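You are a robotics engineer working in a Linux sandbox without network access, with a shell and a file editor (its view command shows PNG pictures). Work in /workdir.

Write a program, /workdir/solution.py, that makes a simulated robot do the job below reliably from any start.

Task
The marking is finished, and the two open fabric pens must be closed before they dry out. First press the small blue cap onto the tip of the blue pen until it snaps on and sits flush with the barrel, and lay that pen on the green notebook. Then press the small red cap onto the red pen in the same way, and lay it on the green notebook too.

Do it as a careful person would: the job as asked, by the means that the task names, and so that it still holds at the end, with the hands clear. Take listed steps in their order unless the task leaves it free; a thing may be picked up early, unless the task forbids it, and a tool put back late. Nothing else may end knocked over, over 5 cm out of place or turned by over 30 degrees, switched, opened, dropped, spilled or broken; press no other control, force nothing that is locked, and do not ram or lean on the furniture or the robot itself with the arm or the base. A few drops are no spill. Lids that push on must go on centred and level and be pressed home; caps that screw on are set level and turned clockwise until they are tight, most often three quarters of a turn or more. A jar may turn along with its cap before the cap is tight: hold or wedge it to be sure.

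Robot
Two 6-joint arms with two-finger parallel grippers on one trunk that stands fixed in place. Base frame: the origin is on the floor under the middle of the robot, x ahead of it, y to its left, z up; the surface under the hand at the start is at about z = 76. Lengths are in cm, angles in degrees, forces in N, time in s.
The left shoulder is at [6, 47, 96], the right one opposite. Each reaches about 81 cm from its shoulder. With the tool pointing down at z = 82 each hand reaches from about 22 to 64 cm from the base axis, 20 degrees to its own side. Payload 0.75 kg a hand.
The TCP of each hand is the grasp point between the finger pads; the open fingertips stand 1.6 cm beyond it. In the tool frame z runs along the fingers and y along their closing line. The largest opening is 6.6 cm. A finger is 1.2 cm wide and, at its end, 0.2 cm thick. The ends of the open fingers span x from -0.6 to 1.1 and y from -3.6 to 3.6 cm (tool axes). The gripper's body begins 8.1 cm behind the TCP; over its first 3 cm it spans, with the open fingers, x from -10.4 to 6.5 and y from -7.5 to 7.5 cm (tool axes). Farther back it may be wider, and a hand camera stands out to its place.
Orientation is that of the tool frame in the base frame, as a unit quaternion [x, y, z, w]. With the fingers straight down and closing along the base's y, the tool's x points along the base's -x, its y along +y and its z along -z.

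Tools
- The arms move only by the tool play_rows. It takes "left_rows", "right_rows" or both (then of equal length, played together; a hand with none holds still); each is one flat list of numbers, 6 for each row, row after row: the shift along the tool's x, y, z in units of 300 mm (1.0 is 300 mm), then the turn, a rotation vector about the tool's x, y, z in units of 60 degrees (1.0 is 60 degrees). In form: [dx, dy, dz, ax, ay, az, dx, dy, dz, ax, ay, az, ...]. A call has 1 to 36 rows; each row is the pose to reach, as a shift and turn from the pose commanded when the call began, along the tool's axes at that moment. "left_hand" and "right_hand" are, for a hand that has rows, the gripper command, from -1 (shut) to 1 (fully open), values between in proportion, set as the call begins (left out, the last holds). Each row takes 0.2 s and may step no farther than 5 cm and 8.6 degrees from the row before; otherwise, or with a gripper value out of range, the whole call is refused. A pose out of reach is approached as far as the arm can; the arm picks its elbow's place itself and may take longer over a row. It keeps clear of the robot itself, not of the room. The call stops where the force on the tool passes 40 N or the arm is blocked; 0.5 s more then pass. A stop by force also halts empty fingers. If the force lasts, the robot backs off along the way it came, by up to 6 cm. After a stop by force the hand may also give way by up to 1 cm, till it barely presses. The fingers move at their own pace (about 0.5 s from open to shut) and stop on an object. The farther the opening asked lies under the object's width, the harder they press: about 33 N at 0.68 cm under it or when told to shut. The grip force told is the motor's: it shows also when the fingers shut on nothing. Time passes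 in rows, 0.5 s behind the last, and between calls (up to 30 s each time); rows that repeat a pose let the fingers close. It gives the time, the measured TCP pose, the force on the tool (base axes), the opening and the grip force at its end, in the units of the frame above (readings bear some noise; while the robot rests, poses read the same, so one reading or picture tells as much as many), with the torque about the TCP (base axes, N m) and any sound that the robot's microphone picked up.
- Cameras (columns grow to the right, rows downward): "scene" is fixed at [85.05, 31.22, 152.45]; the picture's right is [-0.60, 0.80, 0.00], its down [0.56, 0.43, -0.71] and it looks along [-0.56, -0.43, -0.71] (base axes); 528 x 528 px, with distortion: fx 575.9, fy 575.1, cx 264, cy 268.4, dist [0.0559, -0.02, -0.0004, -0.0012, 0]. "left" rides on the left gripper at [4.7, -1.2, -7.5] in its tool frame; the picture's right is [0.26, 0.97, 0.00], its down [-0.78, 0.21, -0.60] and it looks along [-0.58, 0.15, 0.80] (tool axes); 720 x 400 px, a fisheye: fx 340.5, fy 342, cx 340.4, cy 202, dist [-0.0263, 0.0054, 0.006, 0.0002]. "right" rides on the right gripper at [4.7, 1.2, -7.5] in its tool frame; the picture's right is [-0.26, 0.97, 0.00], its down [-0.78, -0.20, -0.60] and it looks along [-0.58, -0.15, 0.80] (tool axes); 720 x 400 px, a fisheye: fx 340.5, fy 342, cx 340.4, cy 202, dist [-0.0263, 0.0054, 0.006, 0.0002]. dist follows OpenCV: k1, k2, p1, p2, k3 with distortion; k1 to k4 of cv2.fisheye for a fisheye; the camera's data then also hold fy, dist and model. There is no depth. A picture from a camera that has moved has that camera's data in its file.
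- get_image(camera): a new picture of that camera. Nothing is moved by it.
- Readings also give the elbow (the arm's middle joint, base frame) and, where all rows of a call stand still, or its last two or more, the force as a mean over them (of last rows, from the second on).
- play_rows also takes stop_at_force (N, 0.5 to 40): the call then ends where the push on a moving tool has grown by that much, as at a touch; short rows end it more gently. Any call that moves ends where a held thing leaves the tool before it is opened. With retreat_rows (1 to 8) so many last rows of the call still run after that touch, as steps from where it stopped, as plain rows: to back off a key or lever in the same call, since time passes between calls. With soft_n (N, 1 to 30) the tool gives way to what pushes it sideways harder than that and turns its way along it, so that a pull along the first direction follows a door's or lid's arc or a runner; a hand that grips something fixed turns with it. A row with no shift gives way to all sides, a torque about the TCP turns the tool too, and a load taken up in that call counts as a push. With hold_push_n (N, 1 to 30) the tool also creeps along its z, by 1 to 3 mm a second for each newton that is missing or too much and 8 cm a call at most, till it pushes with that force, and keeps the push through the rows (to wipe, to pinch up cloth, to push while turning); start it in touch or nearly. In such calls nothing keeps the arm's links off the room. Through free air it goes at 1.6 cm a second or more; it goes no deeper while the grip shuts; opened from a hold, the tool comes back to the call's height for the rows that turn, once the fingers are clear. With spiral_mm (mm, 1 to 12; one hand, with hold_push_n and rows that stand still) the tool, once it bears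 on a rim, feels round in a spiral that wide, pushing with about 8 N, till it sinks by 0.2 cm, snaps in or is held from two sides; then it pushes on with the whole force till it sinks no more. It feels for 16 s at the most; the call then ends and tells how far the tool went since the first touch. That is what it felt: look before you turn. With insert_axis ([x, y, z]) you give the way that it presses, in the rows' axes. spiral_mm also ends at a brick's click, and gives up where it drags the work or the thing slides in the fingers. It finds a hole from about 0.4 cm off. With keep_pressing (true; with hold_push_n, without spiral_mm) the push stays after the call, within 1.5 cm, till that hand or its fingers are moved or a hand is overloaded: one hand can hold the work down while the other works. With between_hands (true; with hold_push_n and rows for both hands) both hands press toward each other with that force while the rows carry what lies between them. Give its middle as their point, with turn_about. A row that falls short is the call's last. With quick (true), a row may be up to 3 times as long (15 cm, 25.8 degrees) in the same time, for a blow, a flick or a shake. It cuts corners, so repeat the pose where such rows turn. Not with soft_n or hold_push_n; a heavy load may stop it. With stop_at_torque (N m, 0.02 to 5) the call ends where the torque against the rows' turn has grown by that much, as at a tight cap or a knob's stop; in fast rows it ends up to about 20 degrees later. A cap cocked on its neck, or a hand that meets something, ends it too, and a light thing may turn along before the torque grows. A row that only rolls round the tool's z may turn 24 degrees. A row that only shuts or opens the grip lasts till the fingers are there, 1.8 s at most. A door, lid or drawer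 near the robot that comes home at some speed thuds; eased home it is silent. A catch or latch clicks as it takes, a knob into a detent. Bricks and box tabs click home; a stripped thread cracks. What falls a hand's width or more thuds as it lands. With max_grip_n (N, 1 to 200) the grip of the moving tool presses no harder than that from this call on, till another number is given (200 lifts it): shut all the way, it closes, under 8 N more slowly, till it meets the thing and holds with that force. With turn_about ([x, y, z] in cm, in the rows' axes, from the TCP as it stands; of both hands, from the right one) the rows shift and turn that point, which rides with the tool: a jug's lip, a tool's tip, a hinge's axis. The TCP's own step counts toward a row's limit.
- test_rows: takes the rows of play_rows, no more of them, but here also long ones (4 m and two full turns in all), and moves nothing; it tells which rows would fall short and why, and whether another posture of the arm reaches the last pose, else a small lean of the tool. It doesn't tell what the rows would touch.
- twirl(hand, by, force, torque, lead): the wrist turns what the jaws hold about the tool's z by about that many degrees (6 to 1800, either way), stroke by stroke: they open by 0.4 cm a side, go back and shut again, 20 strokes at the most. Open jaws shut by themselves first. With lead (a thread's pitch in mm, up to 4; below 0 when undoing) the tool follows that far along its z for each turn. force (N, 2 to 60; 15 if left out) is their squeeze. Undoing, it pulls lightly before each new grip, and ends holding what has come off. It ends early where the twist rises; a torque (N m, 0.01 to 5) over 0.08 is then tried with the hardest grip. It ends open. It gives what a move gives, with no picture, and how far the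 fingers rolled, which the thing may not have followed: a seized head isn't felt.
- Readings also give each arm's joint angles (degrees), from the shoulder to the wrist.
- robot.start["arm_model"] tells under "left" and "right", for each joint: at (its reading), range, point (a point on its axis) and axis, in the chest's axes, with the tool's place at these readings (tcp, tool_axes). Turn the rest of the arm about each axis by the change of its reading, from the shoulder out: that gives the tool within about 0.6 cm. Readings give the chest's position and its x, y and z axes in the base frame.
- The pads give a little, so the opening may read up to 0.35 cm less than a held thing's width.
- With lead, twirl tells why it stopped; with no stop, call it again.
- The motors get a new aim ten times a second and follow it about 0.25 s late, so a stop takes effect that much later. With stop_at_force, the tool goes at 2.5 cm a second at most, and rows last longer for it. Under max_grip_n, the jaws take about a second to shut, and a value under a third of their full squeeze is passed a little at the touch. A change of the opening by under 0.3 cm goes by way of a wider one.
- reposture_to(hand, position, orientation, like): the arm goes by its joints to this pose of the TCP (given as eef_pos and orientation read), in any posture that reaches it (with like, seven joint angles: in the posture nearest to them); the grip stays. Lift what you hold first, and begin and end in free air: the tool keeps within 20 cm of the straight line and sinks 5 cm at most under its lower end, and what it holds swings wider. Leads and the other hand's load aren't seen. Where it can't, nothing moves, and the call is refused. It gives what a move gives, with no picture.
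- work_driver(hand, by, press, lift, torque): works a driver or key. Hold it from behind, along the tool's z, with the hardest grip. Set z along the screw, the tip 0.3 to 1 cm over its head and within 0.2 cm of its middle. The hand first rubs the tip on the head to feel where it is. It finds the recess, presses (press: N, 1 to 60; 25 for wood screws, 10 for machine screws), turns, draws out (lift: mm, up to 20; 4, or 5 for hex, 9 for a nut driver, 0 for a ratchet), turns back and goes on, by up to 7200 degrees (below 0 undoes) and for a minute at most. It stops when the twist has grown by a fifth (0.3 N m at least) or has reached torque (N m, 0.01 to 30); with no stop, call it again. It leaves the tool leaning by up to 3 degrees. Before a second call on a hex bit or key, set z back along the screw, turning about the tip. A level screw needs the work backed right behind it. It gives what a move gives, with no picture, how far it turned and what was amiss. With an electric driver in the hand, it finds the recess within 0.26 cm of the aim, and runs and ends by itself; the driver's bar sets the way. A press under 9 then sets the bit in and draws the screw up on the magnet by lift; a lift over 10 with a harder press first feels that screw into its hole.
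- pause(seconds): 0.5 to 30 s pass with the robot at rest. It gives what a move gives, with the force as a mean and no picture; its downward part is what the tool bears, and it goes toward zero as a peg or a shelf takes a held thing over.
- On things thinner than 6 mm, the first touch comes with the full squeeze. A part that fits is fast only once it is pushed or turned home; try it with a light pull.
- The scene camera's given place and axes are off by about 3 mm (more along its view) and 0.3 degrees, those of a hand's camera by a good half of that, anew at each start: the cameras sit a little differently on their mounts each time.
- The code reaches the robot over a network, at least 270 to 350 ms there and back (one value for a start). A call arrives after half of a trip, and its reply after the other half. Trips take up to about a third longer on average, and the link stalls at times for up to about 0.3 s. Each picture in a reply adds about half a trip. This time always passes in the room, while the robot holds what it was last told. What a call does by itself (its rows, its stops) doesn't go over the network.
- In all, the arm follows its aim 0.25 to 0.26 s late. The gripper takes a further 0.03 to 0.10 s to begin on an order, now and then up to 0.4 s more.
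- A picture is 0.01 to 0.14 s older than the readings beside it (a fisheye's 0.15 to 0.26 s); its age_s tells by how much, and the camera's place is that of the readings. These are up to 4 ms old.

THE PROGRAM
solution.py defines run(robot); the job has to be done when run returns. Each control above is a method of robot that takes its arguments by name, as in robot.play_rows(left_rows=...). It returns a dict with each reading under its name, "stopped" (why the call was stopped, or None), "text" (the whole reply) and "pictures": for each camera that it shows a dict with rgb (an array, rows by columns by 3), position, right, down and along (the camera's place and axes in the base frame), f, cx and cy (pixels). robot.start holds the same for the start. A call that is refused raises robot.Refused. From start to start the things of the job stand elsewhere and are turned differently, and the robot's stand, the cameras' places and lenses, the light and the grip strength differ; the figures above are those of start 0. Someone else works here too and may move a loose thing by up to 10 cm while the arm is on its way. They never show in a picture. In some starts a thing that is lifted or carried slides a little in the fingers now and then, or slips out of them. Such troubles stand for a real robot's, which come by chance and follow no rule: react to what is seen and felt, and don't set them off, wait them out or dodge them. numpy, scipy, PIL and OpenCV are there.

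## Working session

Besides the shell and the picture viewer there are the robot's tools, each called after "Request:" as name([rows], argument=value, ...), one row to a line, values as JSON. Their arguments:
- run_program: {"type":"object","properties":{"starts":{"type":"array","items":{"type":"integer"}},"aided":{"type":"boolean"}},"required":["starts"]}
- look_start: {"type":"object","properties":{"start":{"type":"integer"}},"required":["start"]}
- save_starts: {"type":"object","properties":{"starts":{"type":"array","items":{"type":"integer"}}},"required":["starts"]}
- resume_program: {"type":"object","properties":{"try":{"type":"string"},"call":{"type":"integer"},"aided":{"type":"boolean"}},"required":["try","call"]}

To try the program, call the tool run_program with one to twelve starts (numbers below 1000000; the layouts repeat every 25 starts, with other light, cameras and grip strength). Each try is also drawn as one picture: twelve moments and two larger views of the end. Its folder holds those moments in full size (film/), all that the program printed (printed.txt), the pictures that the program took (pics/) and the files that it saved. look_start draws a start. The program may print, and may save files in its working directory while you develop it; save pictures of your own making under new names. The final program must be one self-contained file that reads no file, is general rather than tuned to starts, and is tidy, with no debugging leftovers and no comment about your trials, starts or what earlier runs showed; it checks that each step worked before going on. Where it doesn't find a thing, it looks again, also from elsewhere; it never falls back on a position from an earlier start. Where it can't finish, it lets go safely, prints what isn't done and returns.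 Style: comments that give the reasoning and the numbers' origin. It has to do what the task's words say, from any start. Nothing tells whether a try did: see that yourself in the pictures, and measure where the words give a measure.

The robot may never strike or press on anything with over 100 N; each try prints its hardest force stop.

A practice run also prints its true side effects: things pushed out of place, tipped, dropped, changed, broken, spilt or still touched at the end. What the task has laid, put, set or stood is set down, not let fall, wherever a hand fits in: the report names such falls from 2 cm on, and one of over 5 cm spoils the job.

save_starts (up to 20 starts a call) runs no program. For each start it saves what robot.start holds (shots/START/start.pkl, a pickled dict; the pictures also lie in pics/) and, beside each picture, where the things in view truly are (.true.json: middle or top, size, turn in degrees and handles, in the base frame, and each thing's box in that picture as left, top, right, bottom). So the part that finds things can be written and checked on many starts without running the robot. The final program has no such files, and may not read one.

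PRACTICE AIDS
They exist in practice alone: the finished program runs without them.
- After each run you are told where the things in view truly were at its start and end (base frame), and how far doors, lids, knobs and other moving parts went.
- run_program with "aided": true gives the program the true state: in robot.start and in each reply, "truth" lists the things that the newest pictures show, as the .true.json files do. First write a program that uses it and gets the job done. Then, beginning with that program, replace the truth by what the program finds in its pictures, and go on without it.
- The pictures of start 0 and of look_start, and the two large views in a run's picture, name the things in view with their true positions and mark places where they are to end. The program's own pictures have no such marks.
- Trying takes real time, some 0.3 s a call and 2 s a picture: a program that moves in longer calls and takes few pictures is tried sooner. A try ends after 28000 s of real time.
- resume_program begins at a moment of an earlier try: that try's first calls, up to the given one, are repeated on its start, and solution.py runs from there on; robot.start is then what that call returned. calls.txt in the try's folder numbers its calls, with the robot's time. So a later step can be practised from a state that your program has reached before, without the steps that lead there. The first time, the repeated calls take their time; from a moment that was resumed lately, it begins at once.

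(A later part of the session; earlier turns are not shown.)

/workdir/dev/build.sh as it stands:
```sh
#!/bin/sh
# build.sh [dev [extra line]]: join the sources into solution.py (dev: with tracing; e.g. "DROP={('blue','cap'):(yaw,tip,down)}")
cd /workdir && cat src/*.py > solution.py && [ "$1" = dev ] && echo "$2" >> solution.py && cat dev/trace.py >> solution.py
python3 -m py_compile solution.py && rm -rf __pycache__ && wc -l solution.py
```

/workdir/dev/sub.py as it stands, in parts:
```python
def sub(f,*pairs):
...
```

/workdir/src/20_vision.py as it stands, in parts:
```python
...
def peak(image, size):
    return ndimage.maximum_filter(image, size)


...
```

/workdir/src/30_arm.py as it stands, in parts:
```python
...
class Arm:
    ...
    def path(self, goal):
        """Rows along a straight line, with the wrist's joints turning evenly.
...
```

```bash
cd /workdir && sed -n 960,1392p solution.py
```

```text
            seen = resting_rods(view, *key, rod.middle, 14)
            if not seen:
                self.mirages.append(self.places.pop(key, rod).middle)
                break
            if rod.kind != "pen" and not seen[0].stands and seen[0].axis @ rod.axis < 0:
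                seen[0] = seen[0].reversed()   # from above, both its ends look alike
            moved = norm(seen[0].spine() - rod.spine(), axis=1).max()
            turned = seen[0].axis @ rod.axis < 0.8
            rod = self.places[key] = seen[0]
            if moved < 5 and not turned:
                return rod, view
        raise Setback(f"the {self.colour} {rod.kind} is not where it was seen")

    def regard(self, arm, slides=(0,)):
        """A held thing as its hand's camera shows it, and that picture.

        One camera tells depth poorly, so the hold is noted anew only where it clearly slid.
        """
        arm.check_grip()
        view = self.view(arm.side)
        match, slid = held_match(view, self.colour, arm.held, arm.pose, slides)
        if slid:
            arm.held = match.rod.in_tool(arm.pose)
        return match.rod, view

    def sight(self, arm, rod, sideways, depth):
        """A thing before a hand, some cm from a guess; whether all of it shows; and the eye."""
        evidence = Evidence(self.view(arm.side), self.colour, [rod], 0.5 + 2.5 * sideways)
        spread = leeway(rod, sideways, 4 + sideways, arm.pose.R[:, 2], depth, 6 * depth)
        match = locate(evidence, rod, spread, probes=int(140 * sideways))
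        if match.agrees < 0.6 or match.filled < 0.15:
            raise Setback(f"the {self.colour} {rod.kind} is not before the {arm.side} hand")
        # Either may be low alone: the one by reflections, the other by fingers and shade.
        return match.rod, 3 * match.agrees + match.filled > 3.45, evidence.eye

    def close_in(self, arm, pen, grasp):
        """Bring a hand to 3 before its grasp on the pen in the other; return the pen as seen."""
        def look(distance, aside, opening, *doubts):
            goal = grasp(pen)
            arm.travel(goal.shifted(goal.R @ [(distance - 3) / 2, aside, -distance]), opening)
            arm.other.check_grip()
            return self.sight(arm, pen, *doubts)

        for _ in range(5):
            # The readings of two level hands differ by up to 5, so the hand comes near
            # only once it has the whole pen before its fingers.
            guess, (pen, clear, _) = pen, look(7, 0, OPEN, 2.5, 1.0)
            if not clear or norm(pen.middle - guess.middle) > 2.5:
                continue
            # Shade or lettering eats the barrel's edges, so that it looks up to 2 farther
            # than it is. Two looks from side to side tell its depth to 0.2.
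            pens, clears, eyes = zip(*(look(7, aside, OPEN, 0.6, 0.8) for aside in (-2, 2)))
            if all(clears):
                pen = triangulated(pens, eyes)
                guess, (pen, clear, _) = pen, look(3, 0, AJAR, 0.5, 0.04)
                if clear and norm(pen.middle - guess.middle) < 1:
                    return pen
        raise Setback(f"the {arm.side} hand gets no clear sight of the pen")

    # Taking and putting

    def pick(self, arm, rod, place=0.0):
        def hover(height, tolerance):
            goal = grip_pose(arm, rod, place)
            if not goal:
                raise Setback(f"the {arm.side} hand cannot reach the {rod.kind}")
            arm.settle(goal.shifted(height * UP), UP, tolerance, 4.0 if rod.stands else AJAR)

        self.put_back(arm)
        rod, view = self.inspect(arm, rod)
        if rod.stands and mouth_up(view, rod):
            rod = rod.reversed()
        hover(2.5, 0.6)
        # A hand's error in angle shifts things sideways in its picture, but hardly in depth.
        rod, clear, _ = self.sight(arm, rod, 0.6, 0.3)
        if not clear:
            raise Setback(f"the {self.colour} {rod.kind} does not lie as it did")
        if rod.stands:
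            hover(0.0, 0.2)
        else:
            hover(2.0, 0.2)
            arm.lower()
            if abs(arm.pose.R[2, 1]) > 0.1:   # leaning across, it stands on one finger
                arm.release(1.8)
                arm.lower()
        arm.grip(rod)
        self.vacated.append(self.places.pop((self.colour, rod.kind)))
        arm.shift(LIFT)
        if rod.kind != "cap":   # one that was moved at the last moment may be held anywhere
            meant = Hold.of(arm.held).place
            self.regard(arm, [by for by in range(-9, 12, 3) if abs(meant - by) < NIB])

    def hand_over(self, giver, hold):
        """Pass a pen between level hands, as nearly into a hold as the giver leaves room."""
        taker, kind = giver.other, giver.held.kind
        taken = Hold.of(giver.held).place
        places = [min(hold.place, taken - SPACING), max(hold.place, taken + SPACING)]
        on_barrel = [place for place in places if 0.7 - NIB < place < SHOULDER - 0.7]
        place = min(on_barrel or places[:1], key=lambda place: abs(place - hold.place))
        axis = turn(hold.lean * Y) @ -X
        wanted = Rod(kind, PADS - [0, 0, 0.3] - place * axis, axis)
        outward = np.array([arm.outward(HANDOVER)[:2] for arm in (giver, taker)])
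        slant = np.linalg.solve(outward, [giver.held.axis[2], axis[2]])
        slant /= max(1, norm(slant) / 0.8)
        rod = Rod(kind, HANDOVER, np.append(slant, np.sqrt(1 - slant @ slant)))

        def onto(arm, held, rod):
            return pose_for(held, rod, np.cross(rod.axis, arm.outward(HANDOVER)))

        self.put_back(taker)
        self.make_way(taker, HANDOVER)
        giver.travel(onto(giver, giver.held, rod))
        rod, _ = self.regard(giver)
        try:
            rod = self.close_in(taker, rod, lambda rod: onto(taker, wanted, rod))
            goal = onto(taker, wanted, rod)
            taker.settle(goal, back=-goal.R[:, 2], tolerance=0.3)
            taker.grip(rod)
        except Setback:
            taker.shift(-6 * taker.aim.R[:, 2])
            raise
        giver.release()
        giver.shift(-7 * giver.aim.R[:, 2])
        giver.travel(giver.home)

    def resting_pose(self, arm, offers):
        """The easiest pose that brings the held thing onto one of some priced rods."""
        poses = []
        for (price, rod), roll in product(offers, (0, -8, 8, -16, 16, -24, 24)):
            closing = np.cross(rod.axis, UP) * arm.held.axis[0]
            if rod.axis @ UP > 0.9:
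                closing = arm.sideways(rod.middle)
            pose = pose_for(arm.held, rod, turn(roll * rod.axis) @ closing)
            poses.append((price + 3 * abs(roll), pose))
        return easiest(arm, poses)

    def bring_over(self, arm, goal):
        """Carry a thing to just above its resting pose, still clear of any pen that lies there."""
        self.make_way(arm.other, goal.p)
        arm.travel(goal.shifted(LIFT))
        arm.settle(goal.shifted(2.5 * UP), tolerance=0.5)

    def set_down(self, arm, floor=LOWEST):
        arm.lower(floor)
        self.places[self.colour, arm.held.kind] = arm.held.in_base(arm.pose)
        arm.release(1.7)   # the pen comes to rest between the fingers and cannot roll off
        arm.lift_off(AJAR)

    def put_back(self, arm):
        """Set what a hand holds down where such a thing was, by the other hand if need be."""
        if not arm.held:
            return
        (kind, _, axis), way, height, offers = arm.held, X, TABLE + 0.6, []
        if kind == "cap" and arm.held.stands:
            way, height = UP, TABLE + CAP_HALF
            if axis[2] > 0:   # mouth up: set aslant, as far as the hand can lean, it comes to lie
                way = -turn(30 * Y) @ np.abs(axis)
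        for spot, yaw in product(self.vacated, range(0, 360, 15)):
            free = all(norm(rod.spine() - spot.middle, axis=1).min() > 4
                       for rod in self.places.values())
            if free and (spot.kind == "cap") == (kind == "cap"):
                rod = Rod(kind, flat(spot.middle) + height * UP, turn(yaw * UP) @ way)
                # Best as it lay before, but clear of the notebook's edge, which it would lean on.
                crowding = max(0, 2.5 + self.book.margins(rod.spine()).max()) if self.book else 0
                offers.append((20 * norm(rod.axis - spot.axis) + 40 * crowding, rod))
        goal = self.resting_pose(arm, offers)
        other_is_nearer = self.nearest_arm(self.vacated[0].middle) is arm.other
        if goal:
            self.bring_over(arm, goal)
            self.set_down(arm)
        elif kind != "cap" and other_is_nearer and not arm.other.held:
            self.hand_over(arm, Hold(-2, 35))
            self.put_back(arm.other)
        else:
            raise Setback(f"the {arm.side} hand finds no place for the {kind}")

    def fetch_pen(self, arm, kind):
        """Get a pen to sit well in a hand: if need be from the other hand, or there and back."""
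        hold, _, most = HOLDS[kind]
        meanwhile = Hold(hold.place - np.copysign(SPACING, hold.place), 0)
        if not self.holder(kind):
            rod = self.whereabouts(kind)
            own = grip_pose(arm, rod, hold.place)
            others = grip_pose(arm.other, rod, meanwhile.place)
            if own and sits_well(rod.in_tool(own)) or not others:
                self.pick(arm, rod, hold.place)
            else:
                self.pick(arm.other, rod, meanwhile.place)
        for _ in range(5):
            giver = self.holder(kind)
            self.regard(giver)
            if giver is arm and sits_well(arm.held):
                return
            if giver is arm:
                self.hand_over(giver, meanwhile)
            elif kind == "pen" and Hold.of(giver.held).place + SPACING > most.place:
                self.hand_over(giver, Hold(1.3 - NIB, 0))   # by the tail: the giver has to go lower
            else:
                self.hand_over(giver, hold)
        raise Setback("the pen keeps sliding in the fingers")

    # Capping

    def line_up(self, holder, presser):
        """Bring the cap's mouth just over the nib.

        Each camera tells well what is off sideways in its picture, and the two together
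        tell all. `pen` is the pen where the pressing hand has to meet it.
        Returns the pen's axis and the gap that is left.
        """
        pen, held = holder.held.in_base(holder.pose), presser.held
        offset, outward = np.zeros(6), presser.outward(pen.middle)
        # A look is (gap, offset outward, doubt). Each camera sees the other hand's part only
        # through a strip 3 wide, so the cap stays clear and tries the outward offsets in turn.
        # A level hand sees only 2.7 below the cap, so it starts from beside the pen.
        wary, close = (3.0 if held.stands else 1.5, -0.3, 1.4), (1.2, 0.0, 0.4)
        look, untried = wary, [-2.5, 2.5, 5]
        if not held.stands:
            look, untried = (-2.0, -8.0, 2.4), [0] + untried
        for _ in range(12):
            gap, beyond, doubt = look
            wanted = Rod("cap", pen.at(NIB + gap + CAP_HALF) + beyond * outward, pen.axis)
            presser.settle(pose_for(held, wanted, presser.sideways(pen.middle)), UP, 0.3 * doubt)
            holder.check_grip()
            views = [self.view(arm.side) for arm in (holder, presser)]
            holds = [(arm.held, arm.pose) for arm in (holder, presser)]
            fitted, cap, far_cap, far_pen = paired_match(views, self.colour, holds, offset, doubt)
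            pen_shows = far_pen.agrees > 0.7 and far_pen.filled > 0.35
            if pen_shows and far_cap.agrees > 0.8 and far_cap.filled > 0.2:
                offset, pen, held, look = fitted, far_pen.rod, cap.in_tool(presser.pose), close
                way = cap.at(-CAP_HALF) - pen.at(NIB)
                # The cone guides the cap from 0.35 off, and the soft arms yield a few degrees.
                askew = np.degrees(norm(cap.axis - pen.axis))
                if norm(across(way, pen.axis)) < 0.17 and askew < 4.5:
                    return pen.axis, way @ pen.axis
            elif untried:
                seen = (fitted if pen_shows else offset)[:3]
                untried.sort(key=lambda by: abs(by - seen @ outward))
                shift = across(seen, outward) + untried.pop(0) * outward - offset[:3]
                change = np.append(shift, np.zeros(3))
                offset, pen, look = offset + change, pen.changed(change), wary
            else:
                break
        raise Setback("the cap would not line up with the pen")

    def press(self, holder, presser, axis, gap):
        """Push the cap down the pen's axis until it snaps; tell whether the nib went in.

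        The two arms act as a spring of 2.5 N for each cm by which the command leads.
        Friction takes up to 1 of that lead and the snap about 2; from 8 on the pen slides.
        A cap that sits a few degrees askew binds, so it is rocked while it is pushed.
        """
        apart = (presser.pose.p - holder.pose.p) @ axis
        tilts = [turn(3 * turn(way * axis) @ holder.pose.R[:, 1]) for way in range(0, 390, 30)]
        heard, pushed, advance = "", 0.0, 0.0
        while "snap" not in heard and pushed - advance < 6.5 and advance < gap + NIB - SHOULDER + 2:
            poses = [presser.aim.shifted(-0.5 * axis)]
            if pushed - advance > 1.5:
                # A nib that has missed the mouth reads as up to 0.5 deep. At 0.7 to 1 the rim
                # has only caught on the cone, from where a little rocking should free it.
                if advance - gap < (0.6 if pushed - advance < 3 else 1.2):
                    return False
                neck = presser.held.in_base(poses[0]).at(0.7 - CAP_HALF)
                poses += [poses[0].turned(tilt, neck) for tilt in tilts] + poses
            heard = presser.play(poses)
            holder.check_grip()
            pushed += 0.5
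            advance = apart - (presser.pose.p - holder.pose.p) @ axis
        heard += presser.shift(-0.5 * axis)   # seats it against the barrel
        heard += presser.shift((pushed + 0.5 - advance) * axis)   # unloads the arms
        if "snap" not in heard:
            raise Setback("the cap did not snap on")
        return True

    def wears_cap(self, arm):
        """Whether the held pen's outline fits better with a cap than without."""
        arm.check_grip()
        pens = [arm.held._replace(kind=kind).in_base(arm.pose) for kind in ("capped pen", "pen")]
        evidence = Evidence(self.view(arm.side), self.colour, pens[:1], 1.0)
        spread = in_hand_leeway(arm.held, arm.pose, 0.3, 5)
        capped, bare = (locate(evidence, pen, spread) for pen in pens)
        return capped.cost < bare.cost + 5   # a finger hides some of a cap; a bare tip wins by 10

    def close_pen(self):
        if self.holder("capped pen") or (self.colour, "capped pen") in self.places:
            return
        if not self.book:
            self.find_book()
        presser = self.holder("cap") or self.nearest_arm(self.book.middle)
        if not self.holder("cap") and not grip_pose(presser, self.whereabouts("cap")):
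            presser = presser.other
        holder = presser.other
        self.fetch_pen(holder, "pen")
        if not (presser.held and sits_well(presser.held)):
            self.put_back(presser)
            self.pick(presser, self.whereabouts("cap"))
        if not sits_well(presser.held):
            raise Setback("the cap has to be gripped anew")

        # A level hand needs more room from its shoulder, so it meets the other midway.
        pen = Rod("pen", CAPPING * (presser.mirror if presser.held.stands else [1, 0, 1]), UP)
        cap = Rod("cap", pen.at(NIB + 5 + CAP_HALF), UP)
        self.make_way(holder, pen.middle)
        for arm, rod in ((presser, cap), (holder, pen)):
            arm.check_grip()
            arm.travel(pose_for(arm.held, rod, arm.sideways(pen.middle)))
            self.regard(arm)   # the cap first, while the pen is not yet behind it
        try:
            if not sits_well(holder.held):
                raise Setback("the pen has slid in the fingers")
            if not self.press(holder, presser, *self.line_up(holder, presser)):
                if not presser.held.stands:   # it was found lying, when its ends look alike
                    presser.held = presser.held.reversed()
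                raise Setback("the nib has not gone into the cap")
            holder.held = holder.held._replace(kind="capped pen")
            presser.release()
        finally:
            presser.rise(cap.middle[2] + 1)
            presser.travel(presser.home)
        if not self.wears_cap(holder):
            holder.held = holder.held._replace(kind="pen")
            raise Setback("the cap has not stayed on the pen")

    # Laying

    def laying_pose(self, arm):
        """Where to lay the pen: well inside the notebook's edges, and clear of the other pen."""
        laid = [rod.spine() for (_, kind), rod in self.places.items() if kind == "capped pen"]
        offers = []
        for yaw, x, y in product(range(0, 360, 15), range(-4, 5, 2), range(-5, 6)):
            axis = self.book.R @ turn(yaw * UP) @ X
            middle = flat(self.book.middle + self.book.R @ [x, y, 0]) + (BOOK_TOP + 0.6) * UP
            rod = Rod("capped pen", middle - CAPPED_MIDDLE * axis, axis)
            margin = self.book.margins(rod.spine()).min()
            room = min([norm(rod.spine()[:, None] - other, axis=2).min() for other in laid] + [4])
            if margin > 0 and room > 2.5:
                price = 15 * max(0, 3.5 - margin) + 15 * (4 - room) + 4 * abs(abs(y) - 2)
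                offers.append((price, rod))
        pose = self.resting_pose(arm, offers)
        if not pose:
            raise Setback("no free place on the notebook is within reach")
        return pose

    def lay(self, arm):
        goal = self.laying_pose(arm)
        self.make_way(arm.other, goal.p)
        arm.travel(goal.shifted(LIFT))
        close_up, scene = self.regard(arm)[1], self.view("scene")
        # Green outside the notebook's edges, beyond each camera's error, means it has moved.
        if self.book.overhang(close_up) > 3.0 or self.book.overhang(scene) > 2.2:
            self.make_way(arm, goal.p)
            self.find_book()
        if not sits_well(arm.held):
            raise Setback("the pen has slid in the fingers")
        self.bring_over(arm, self.laying_pose(arm))
        if self.book.overhang(self.view("scene")) > self.book.overhang(scene) + 2.2:
            raise Setback("the notebook has been moved")
        # A push of 2 N on the notebook squeezes out any cloth that lies under its edge. So the
        # fingertips stop short of it by the 0.4 that their height may be misread.
        self.set_down(arm, BOOK_TOP + 0.4)

    def lies_on_book(self, arm):
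        """Look whether the pen, with its cap on, rests on the green."""
        rod = self.whereabouts("capped pen")
        if not viewing_pose(arm, rod):
            return False
        rod, view = self.inspect(arm, rod)
        return Evidence(view, self.colour, [rod], 1).on_cover(rod) \
            and self.book.margins(rod.spine()).min() > -1.5

    def deliver(self):
        if not self.book:
            self.find_book()
        arm = self.nearest_arm(self.book.middle)
        if self.holder("capped pen") or not self.lies_on_book(arm):
            self.fetch_pen(arm, "capped pen")
            self.lay(arm)
            if not self.lies_on_book(arm):
                self.book = None
                raise Setback(f"the {self.colour} pen does not lie on the notebook")

    # Seeing it through

    def persist(self, colour, step):
        """Do a step, going on after each setback from how things then stand."""
        self.colour, troubles = colour, []
        for left in reversed(range(TRIES)):
            try:
                for arm in self.arms:
                    arm.check_grip()
                if len(set(troubles)) < len(troubles):   # the same one twice: take fresh grips
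                    troubles = []
                    self.empty_hands()
                return step()
            except Setback as setback:
                if not left:
                    raise
                troubles.append(str(setback))
                print(f"Trying again: {setback}.")

    def empty_hands(self):
        """Set down whatever is held; a cap first, as a pen may have to change hands for it."""
        for kind in ("cap", "pen", "capped pen"):
            with suppress(Setback):
                if self.holder(kind):
                    self.put_back(self.holder(kind))

    def withdraw(self):
        """Let go of everything and take the hands clear; nothing is ever let fall."""
        for _ in range(3):
            self.empty_hands()
        for arm in self.arms:
            with suppress(Setback):
                arm.travel(arm.home)
            if arm.held:
                print(f"The {arm.side} hand has found no safe place for the {arm.held.kind}.")


def run(robot):
    job = Job(robot)
    steps = [("blue", job.close_pen, "cap the blue pen"),
             ("blue", job.deliver, "lay the blue pen on the notebook"),
             ("red", job.close_pen, "cap the red pen"),
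             ("red", job.deliver, "lay the red pen on the notebook"),
             ("blue", job.deliver, "see that the blue pen still lies there")]
    try:
        while steps:
            job.persist(*steps[0][:2])
            steps.pop(0)
        print("Both pens are capped and lie on the notebook.")
    except (Setback, LookupError) as trouble:
        print(f"Giving up: {trouble}. Not done: {'; '.join(step[2] for step in steps)}.")
    job.withdraw()
```

```bash
cd /workdir && cat dev/t_121.py; cat dev/resume.sh; ls; ls dev; ls -d runs/* 2>/dev/null | tail -15
```

```text
import sys; sys.path.insert(0,'dev')
from pic import *
ims=[]
for n in map(int,sys.argv[1:]):
    v=load('038','121',n); m=v.mask('red'); im=v.rgb.copy(); im[m==0]//=3
    rgb=cv2.GaussianBlur(v.rgb.astype(np.float32),(0,0),0.9); ex=rgb[...,0]-rgb[...,1:].max(2)
    e=np.dstack([np.clip(ex*2,0,255)]*3).astype(np.uint8)
    ims.append(np.hstack([x[:,220:500] for x in (v.rgb,im,e)]))
    for o in v.outlines('red'):
        r=resting_match(v,'red','capped pen',o); print(n,len(o),o.mean(0),r)
    ys,xs=np.nonzero(m); 
    for y in (100,150,200): x=int(np.median(xs[ys==y])) if (ys==y).any() else 360; print(y,v.rgb[y,x-16:x+17:4].tolist())
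cv2.imwrite('/tmp/m.png',cv2.resize(np.vstack(ims)[...,::-1],None,fx=1.6,fy=1.6))
#!/bin/sh
# dev build whose run() can begin at a resumed moment with both hands empty
cd /workdir && python3 - <<'EOF'
import pickle
m=pickle.load(open('shots/5/start.pkl','rb'))['arm_model']
open('/tmp/extra.py','w').write(f'''
_plain = run
def run(robot):
    robot.start = {{"arm_model": {m!r}, **robot.start, **robot.get_image(camera="scene")}}
    _plain(robot)
''')
EOF
dev/build.sh dev "$(cat /tmp/extra.py)"
dev
pics
runs
shots
solution.py
src
start0
base.py
build.sh
calls.py
cam.py
capgrips.py
depth2.py
draw.py
e1.py
e2.py
e3.py
e4.py
e5.py
e6.py
e7.py
e8.py
e9.py
excess.py
exp.sh
fall.py
fine.py
fits.py
fric.py
full.py
green.py
kin.py
lay.py
masks.py
mkset.py
mock.py
mont.py
mouth.py
mouth2.py
mouthdata.py
moved.py
moves.py
pic.py
press.py
press2.py
resume.sh
solution_run013.py
solution_run018.py
solution_run019.py
solution_run024.py
solution_run027.py
solution_run029.py
solution_run030.py
solution_run036.py
solution_run038.py
st0.py
sub.py
t_121.py
t_capped.py
t_depth.py
t_far.py
t_held.py
t_hue.py
t_hue2.py
t_hue3.py
t_moved.py
t_pair.py
t_reach.py
t_rest.py
t_rest2.py
t_scene.py
t_stretch.py
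t_width.py
t_width2.py
touch.py
tr.sh
trace.py
vision_outline.py
welt.py
runs/036_start117
runs/036_start130
runs/037_start130
runs/038_start118
runs/038_start119
runs/038_start120
runs/038_start121
runs/038_start122
runs/038_start123
runs/038_start124
runs/038_start125
runs/038_start126
runs/038_start155
runs/038_start180
runs/038_start205
```

```bash
cd /workdir && cat runs/038_start121/printed.txt; ls runs/038_start121/pics | grep png | tail -50 | tr '\n' ' '; cat dev/pic.py; python3 dev/t_121.py 214 248
```

```text
Trying again: the red capped pen is not where it was seen.
Trying again: the red capped pen is not where it was seen.
Trying again: the red capped pen is not where it was seen.
Trying again: the red capped pen is not where it was seen.
Trying again: the red capped pen is not where it was seen.
Trying again: the red capped pen is not where it was seen.
Trying again: the red capped pen is not where it was seen.
Trying again: the red capped pen is not where it was seen.
Trying again: the red capped pen is not where it was seen.
Giving up: the red capped pen is not where it was seen. Not done: lay the red pen on the notebook; see that the blue pen still lies there.
412_left.png 414_right.png 415_scene.png 418_scene.png 420_right.png 422_right.png 424_right.png 426_right.png 428_right.png 430_right.png 432_right.png 434_right.png 436_right.png 438_right.png 441_right.png 443_right.png 445_left.png 447_right.png 448_scene.png 451_scene.png 453_right.png 455_right.png 457_right.png 459_right.png 461_right.png 463_right.png 465_right.png 467_right.png 469_right.png 471_right.png 473_right.png 476_right.png 478_left.png 480_right.png 481_scene.png 484_scene.png 486_right.png 488_right.png 490_right.png 492_right.png 494_right.png 496_right.png 498_right.png 500_right.png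 502_right.png 504_right.png 506_right.png 508_right.png 510_left.png 513_right.png # pic.py colour kind 030_82:259,262 ... : from pics/ (no log needed); cover ring and verdicts -> /tmp/m.png
import sys,json,glob
exec(''.join(open(f).read() for f in sorted(glob.glob('/workdir/src/*.py'))))
np.set_printoptions(precision=2,suppress=True)
def load(r,s,n):
    f=glob.glob(f'/workdir/runs/{r}_start{s}/pics/{n:03d}_*.png')[-1]; p=json.load(open(f[:-4]+'.json')); p['rgb']=cv2.imread(f)[...,::-1]; return View(p)
if __name__=='__main__':
    kind=sys.argv[1]; ims=[]
    for a in sys.argv[2:]:
        r,colour,ns=a.split(':'); r,s=r.split('_'); book=Book.around(green_points(load(r,s,1)))
        for n in map(int,ns.split(',')):
            v=load(r,s,n); rods=resting_rods(v,colour,kind,book.middle,60); im=v.rgb.copy()
            im[(v.mask('green')==0)&(v.rgb[...,1]<=190)]//=3
            if rods:
                e=Evidence(v,colour,rods[:1],1); ring=np.abs(e.misses(rods[0])[0]-0.6)<0.3
                print(s,n,rods[0].middle,rods[0].axis,'cover',np.mean(e.cover[ring]).round(2),'margin',book.margins(rods[0].spine()).min().round(2),book.middle,book.size)
            for x in (v.rgb,im):
                x=np.ascontiguousarray(x[:,220:500]); cv2.putText(x,f'{s}:{n}',(5,20),0,0.7,(255,0,255),2); ims.append(x)
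    while len(ims)%6: ims.append(ims[0]*0)
    cv2.imwrite('/tmp/m.png',np.vstack([np.hstack(ims[i:i+6]) for i in range(0,len(ims),6)])[...,::-1])
214 233 [378.05 194.73] None
214 124 [347.33  80.44] None
100 [[238, 191, 200], [234, 213, 222], [236, 203, 210], [242, 184, 194], [239, 172, 178], [241, 222, 227], [232, 255, 249], [161, 233, 154], [168, 248, 166]]
150 [[238, 202, 210], [233, 198, 210], [249, 250, 252], [244, 234, 242], [236, 165, 175], [161, 185, 127], [139, 207, 128], [145, 223, 139], [155, 239, 153]]
200 [[204, 160, 145], [248, 206, 217], [230, 185, 195], [248, 249, 255], [231, 163, 169], [186, 194, 144], [134, 198, 121], [135, 205, 128], [146, 227, 142]]
248 372 [388.09 162.52] Match(rod=Rod(kind='capped pen', middle=array([ 50.69, -16.97,  76.59]), axis=array([ 0.92,  0.37, -0.11])), agrees=np.float64(0.9924242424242424), filled=np.float64(0.41980624327233584), cost=np.float64(139.6045965088066))
100 [[148, 203, 132], [216, 166, 146], [235, 168, 175], [239, 220, 228], [232, 199, 206], [241, 216, 229], [230, 182, 190], [213, 155, 144], [142, 184, 132]]
150 [[251, 234, 246], [227, 183, 188], [236, 240, 249], [232, 195, 203], [232, 144, 146], [169, 170, 120], [125, 182, 114], [134, 200, 123], [137, 213, 133]]
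200 [[230, 194, 201], [228, 170, 179], [243, 224, 235], [233, 200, 209], [231, 155, 163], [172, 180, 133], [132, 194, 117], [139, 210, 131], [146, 226, 144]]
```

View /tmp/m.png

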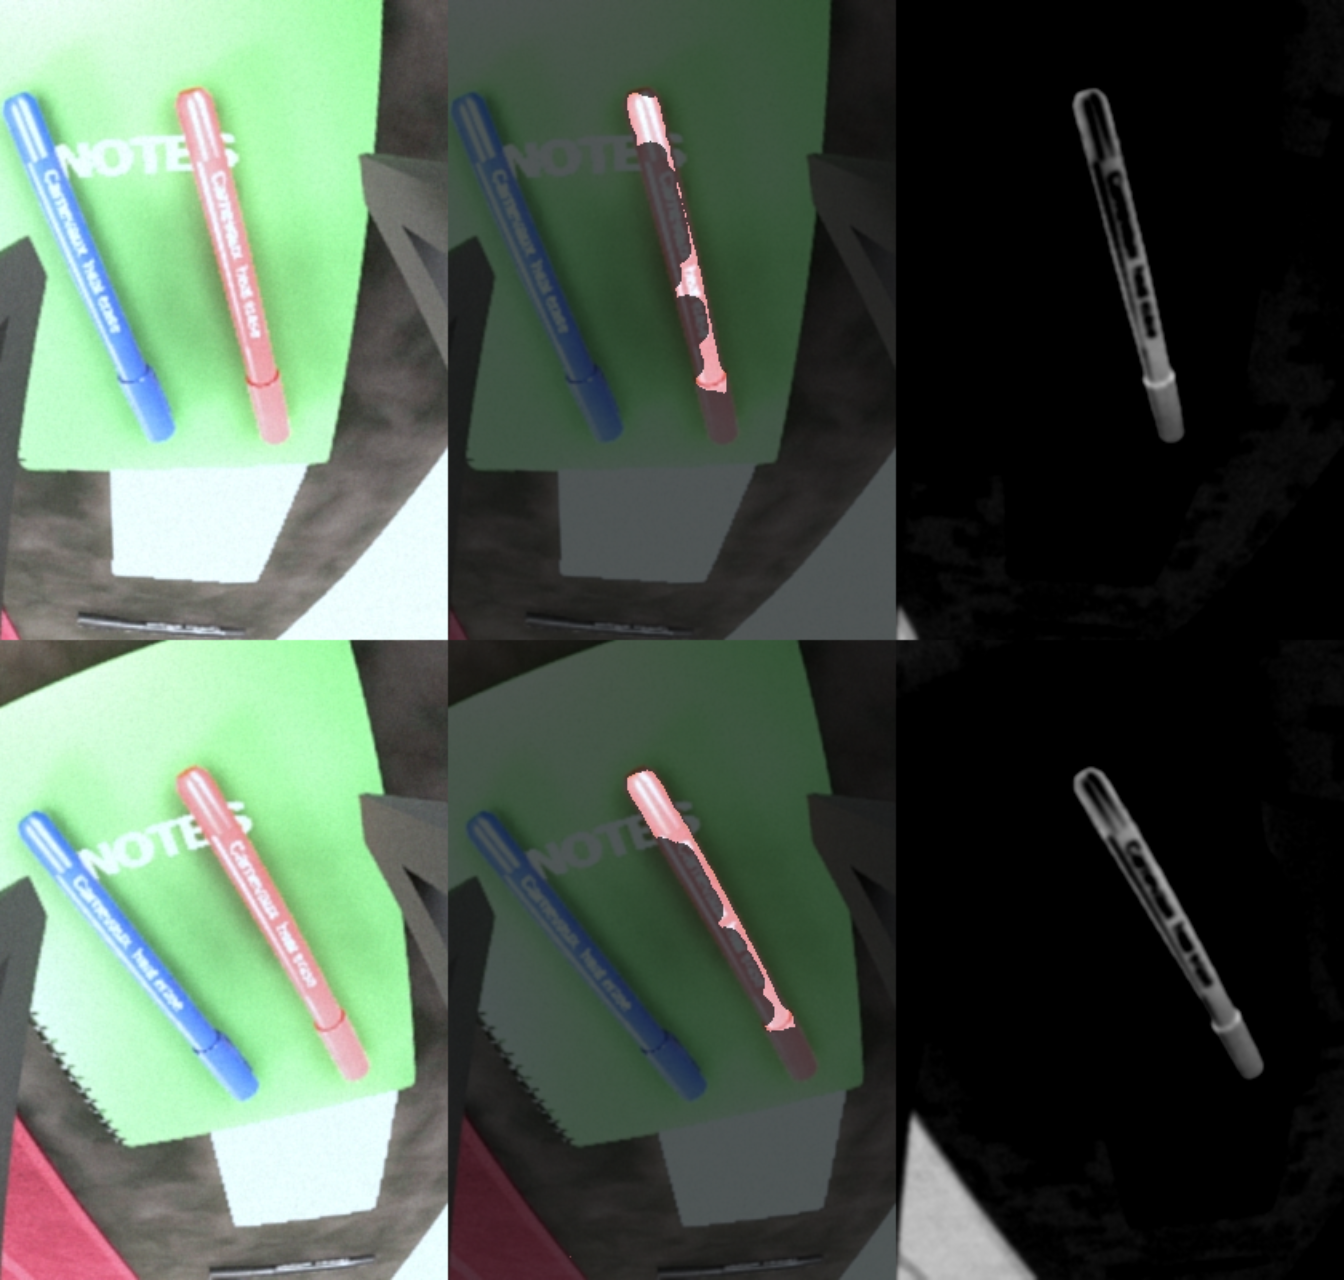

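```bash
cd /workdir && cat dev/t_hue.py; echo ------; cat dev/t_hue2.py; echo -----; cat dev/sub.py; nproc; find runs -name '*_left.png' -o -name '*_right.png' | grep pics | wc -l
```

```text
import sys,glob,json,random
src=''.join(open(f).read() for f in sorted(glob.glob('/workdir/src/*.py')))
B={}; exec(src,B)
A={}; exec(open('/workdir/dev/solution_run038.py').read(),A)
import numpy as np,cv2
fs=sorted(glob.glob('shots/*/pics/*.png'))+[f for r in ('028','029','031','032','036','038') for f in sorted(glob.glob(f'runs/{r}_*/pics/*.png'))[::2]]
fs=fs[int(sys.argv[1])::2]; R=[]
for f in fs:
    p=json.load(open(f[:-4]+'.json')); p['rgb']=cv2.imread(f)[...,::-1]
    a,b=(M['View'](p).mask('red')>0 for M in (A,B)); R.append((int((a^b).sum()),f))
json.dump(R,open(f'/tmp/hue{sys.argv[1]}.json','w'))
------
exec(open('dev/t_hue.py').read().split('fs=')[0])
R=sorted(json.load(open('/tmp/hue0.json'))+json.load(open('/tmp/hue1.json')),reverse=True); print(len(R),[sum(r[0]>t for r in R) for t in (0,10,50,200)])
seen={}; ims=[]
for d,f in R:
    k=f.split('/')[1],'scene' in f; seen[k]=seen.get(k,0)+1
    if seen[k]>(3 if '121' in f else 1): continue
    p=json.load(open(f[:-4]+'.json')); p['rgb']=cv2.imread(f)[...,::-1]
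    a,b=(M['View'](p).mask('red')>0 for M in (A,B)); y,x=np.median(np.nonzero(a^b),axis=1)
    im=p['rgb'][...,::-1].copy(); o=im.copy(); o[~b]//=3; o[b&~a]=(0,255,255)
    t=np.hstack([cv2.getRectSubPix(i,(130,260),(x,y)) for i in (im,o)]); cv2.putText(t,f'{k[0][-7:]} {f[-13:-4]} {d}',(2,14),0,.5,(255,0,255),1); ims.append(t)
    if len(ims)==24: break
cv2.imwrite('/tmp/m.png',np.vstack([np.hstack(ims[i:i+6]) for i in range(0,24,6)]))
-----
def sub(f,*pairs):
    f={'h':'src/10_head.py','v':'src/20_vision.py','a':'src/30_arm.py','j':'src/40_job.py'}.get(f,f); s=open(f).read()
    for a,b in zip(pairs[::2],pairs[1::2]):
        if isinstance(a,tuple):
            assert s.count(a[0])==1,(f,a,s.count(a[0])); i=s.index(a[0]); j=s.index(a[1],i+1); s=s[:i]+b+s[j:]
        else:
            assert s.count(a)==1,(f,a,s.count(a)); s=s.replace(a,b)
    open(f,'w').write(s)
2
12661
```

```bash
cd /workdir && python3 - <<'EOF'
import sys; sys.path.insert(0,'dev')
from sub import sub
sub('v','''                    mask |= pale & near & ~bluish_wall
''','''                    mask |= pale & near & ~bluish_wall
                else:   # in glare, red fades to a pink that is but 30 redder than its ground
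                    ground = ndimage.grey_opening(np.maximum(excess, 0), 61)
                    pink = (rgb[..., 0] > 215) & (rgb[..., 2] > rgb[..., 1])
                    mask |= pink & (excess > ground + 30) & peak(mask, 61)
''')
EOF
python3 dev/t_121.py 214 248 | grep -v '^[12][05]0 '; cp /tmp/m.png /tmp/m121.png; (python3 dev/t_hue.py 0 & python3 dev/t_hue.py 1; wait); python3 dev/t_hue2.py
```

```text
214 21 [ 50.48 160.48] None
214 452 [366.49 164.6 ] Match(rod=Rod(kind='capped pen', middle=array([ 50.94, -16.94,  76.92]), axis=array([0.93, 0.38, 0.01])), agrees=np.float64(0.9958246346555324), filled=np.float64(0.8530207394048692), cost=np.float64(47.82409200795774))
248 130 [278.66 383.1 ] None
248 94 [ 76.56 235.61] None
248 400 [391.76 176.06] Match(rod=Rod(kind='capped pen', middle=array([ 50.92, -16.91,  77.01]), axis=array([0.92, 0.38, 0.01])), agrees=np.float64(0.9978880675818373), filled=np.float64(0.8366071428571429), cost=np.float64(52.53523104896196))
2427 [1090, 1006, 910, 714]
```

View /tmp/m.png

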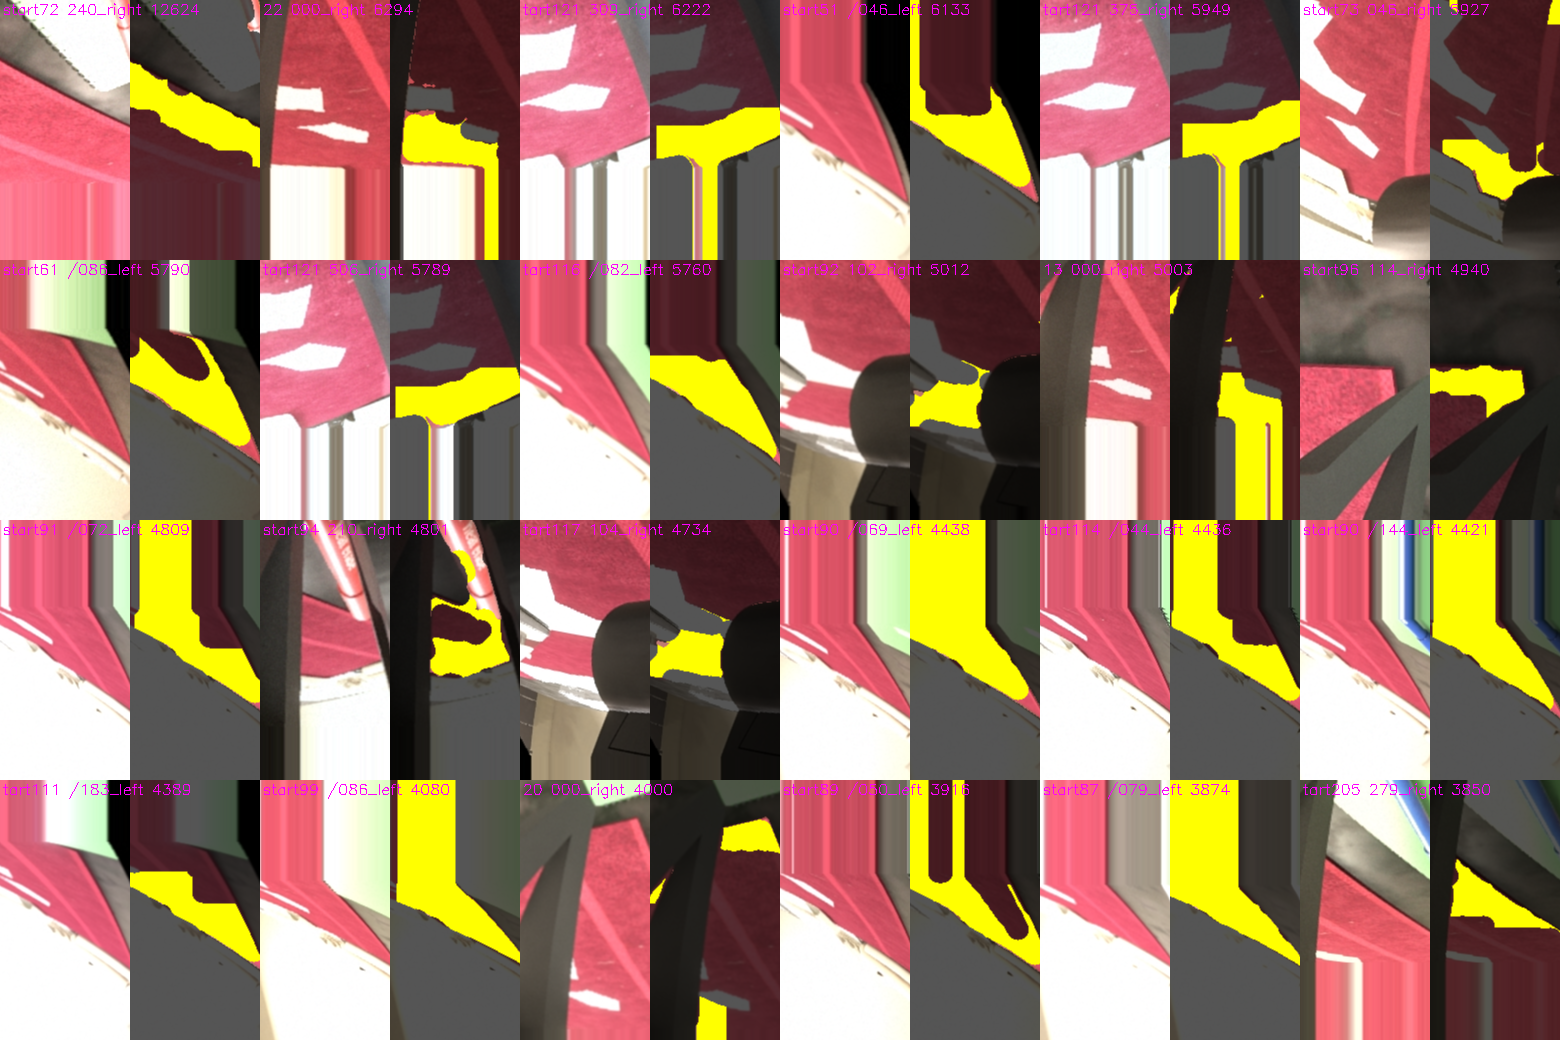

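```bash
cd /workdir && python3 - <<'EOF'
import sys; sys.path.insert(0,'dev')
from sub import sub
sub('v',('''                else:   # in glare, red fades''','''                mask |= bright & ndimage.binary_fill'''),'''                else:   # in glare, red fades to a pink that is but 30 redder than its ground
                    ground = ndimage.grey_opening(np.maximum(excess, 0), 61)
                    pink = (rgb[..., 2] > rgb[..., 1]) & (rgb[..., 1] > 140) & (peak(excess, 5) < 80)
                    mask |= pink & (excess > ground + 30) & peak(mask, 61)
''')
EOF
python3 dev/t_121.py 214 248 | grep -v '^[12][05]0 '; cp /tmp/m.png /tmp/m121.png; (python3 dev/t_hue.py 0 & python3 dev/t_hue.py 1; wait); python3 dev/t_hue2.py
```

```text
214 452 [366.49 164.6 ] Match(rod=Rod(kind='capped pen', middle=array([ 50.94, -16.94,  76.92]), axis=array([0.93, 0.38, 0.01])), agrees=np.float64(0.9958246346555324), filled=np.float64(0.8530207394048692), cost=np.float64(47.82409200795774))
248 400 [391.76 176.06] Match(rod=Rod(kind='capped pen', middle=array([ 50.92, -16.91,  77.01]), axis=array([0.92, 0.38, 0.01])), agrees=np.float64(0.9978880675818373), filled=np.float64(0.8366071428571429), cost=np.float64(52.53523104896196))
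2427 [594, 398, 190, 89]
```

View /tmp/m.png

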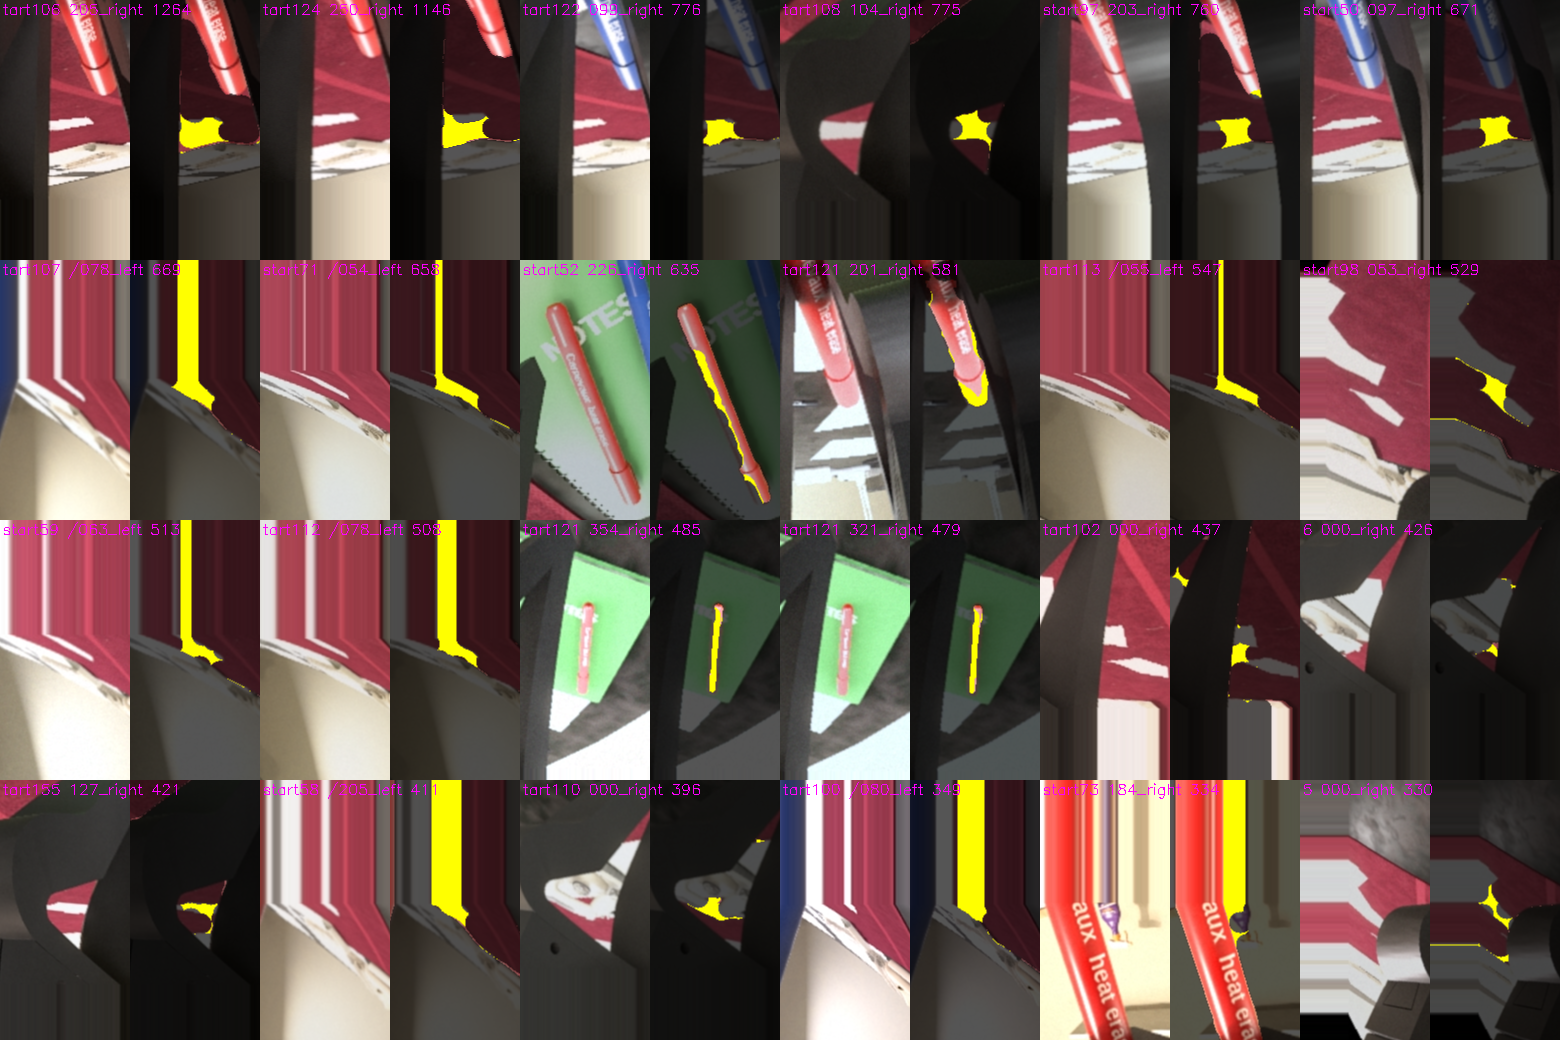

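```bash
cd /workdir && python3 - <<'EOF'
import sys; sys.path.insert(0,'dev')
from sub import sub
sub('v',('''                else:   # in glare, red fades''','''                mask |= bright & ndimage.binary_fill'''),'''                else:
                    # In glare, red fades to a pink that is but 30 redder than its ground. Its green
                    # is then above 160, that of crimson cloth about 100.
                    ground = ndimage.grey_opening(np.maximum(excess, 0), 61)
                    _, green, blue = np.moveaxis(rgb, 2, 0)
                    pink = (excess > ground + 30) & (blue > green) & ~peak(green < 135, 5)
                    mask |= pink & peak(mask, 61)
''')
EOF
python3 dev/t_121.py 214 248 | grep -v '^[12][05]0 '; cp /tmp/m.png /tmp/m121.png; (python3 dev/t_hue.py 0 & python3 dev/t_hue.py 1; wait); python3 dev/t_hue2.py
```

```text
214 452 [366.49 164.6 ] Match(rod=Rod(kind='capped pen', middle=array([ 50.94, -16.94,  76.92]), axis=array([0.93, 0.38, 0.01])), agrees=np.float64(0.9958246346555324), filled=np.float64(0.8530207394048692), cost=np.float64(47.82409200795774))
248 400 [391.76 176.06] Match(rod=Rod(kind='capped pen', middle=array([ 50.92, -16.91,  77.01]), axis=array([0.92, 0.38, 0.01])), agrees=np.float64(0.9978880675818373), filled=np.float64(0.8366071428571429), cost=np.float64(52.53523104896196))
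2427 [160, 102, 54, 26]
```

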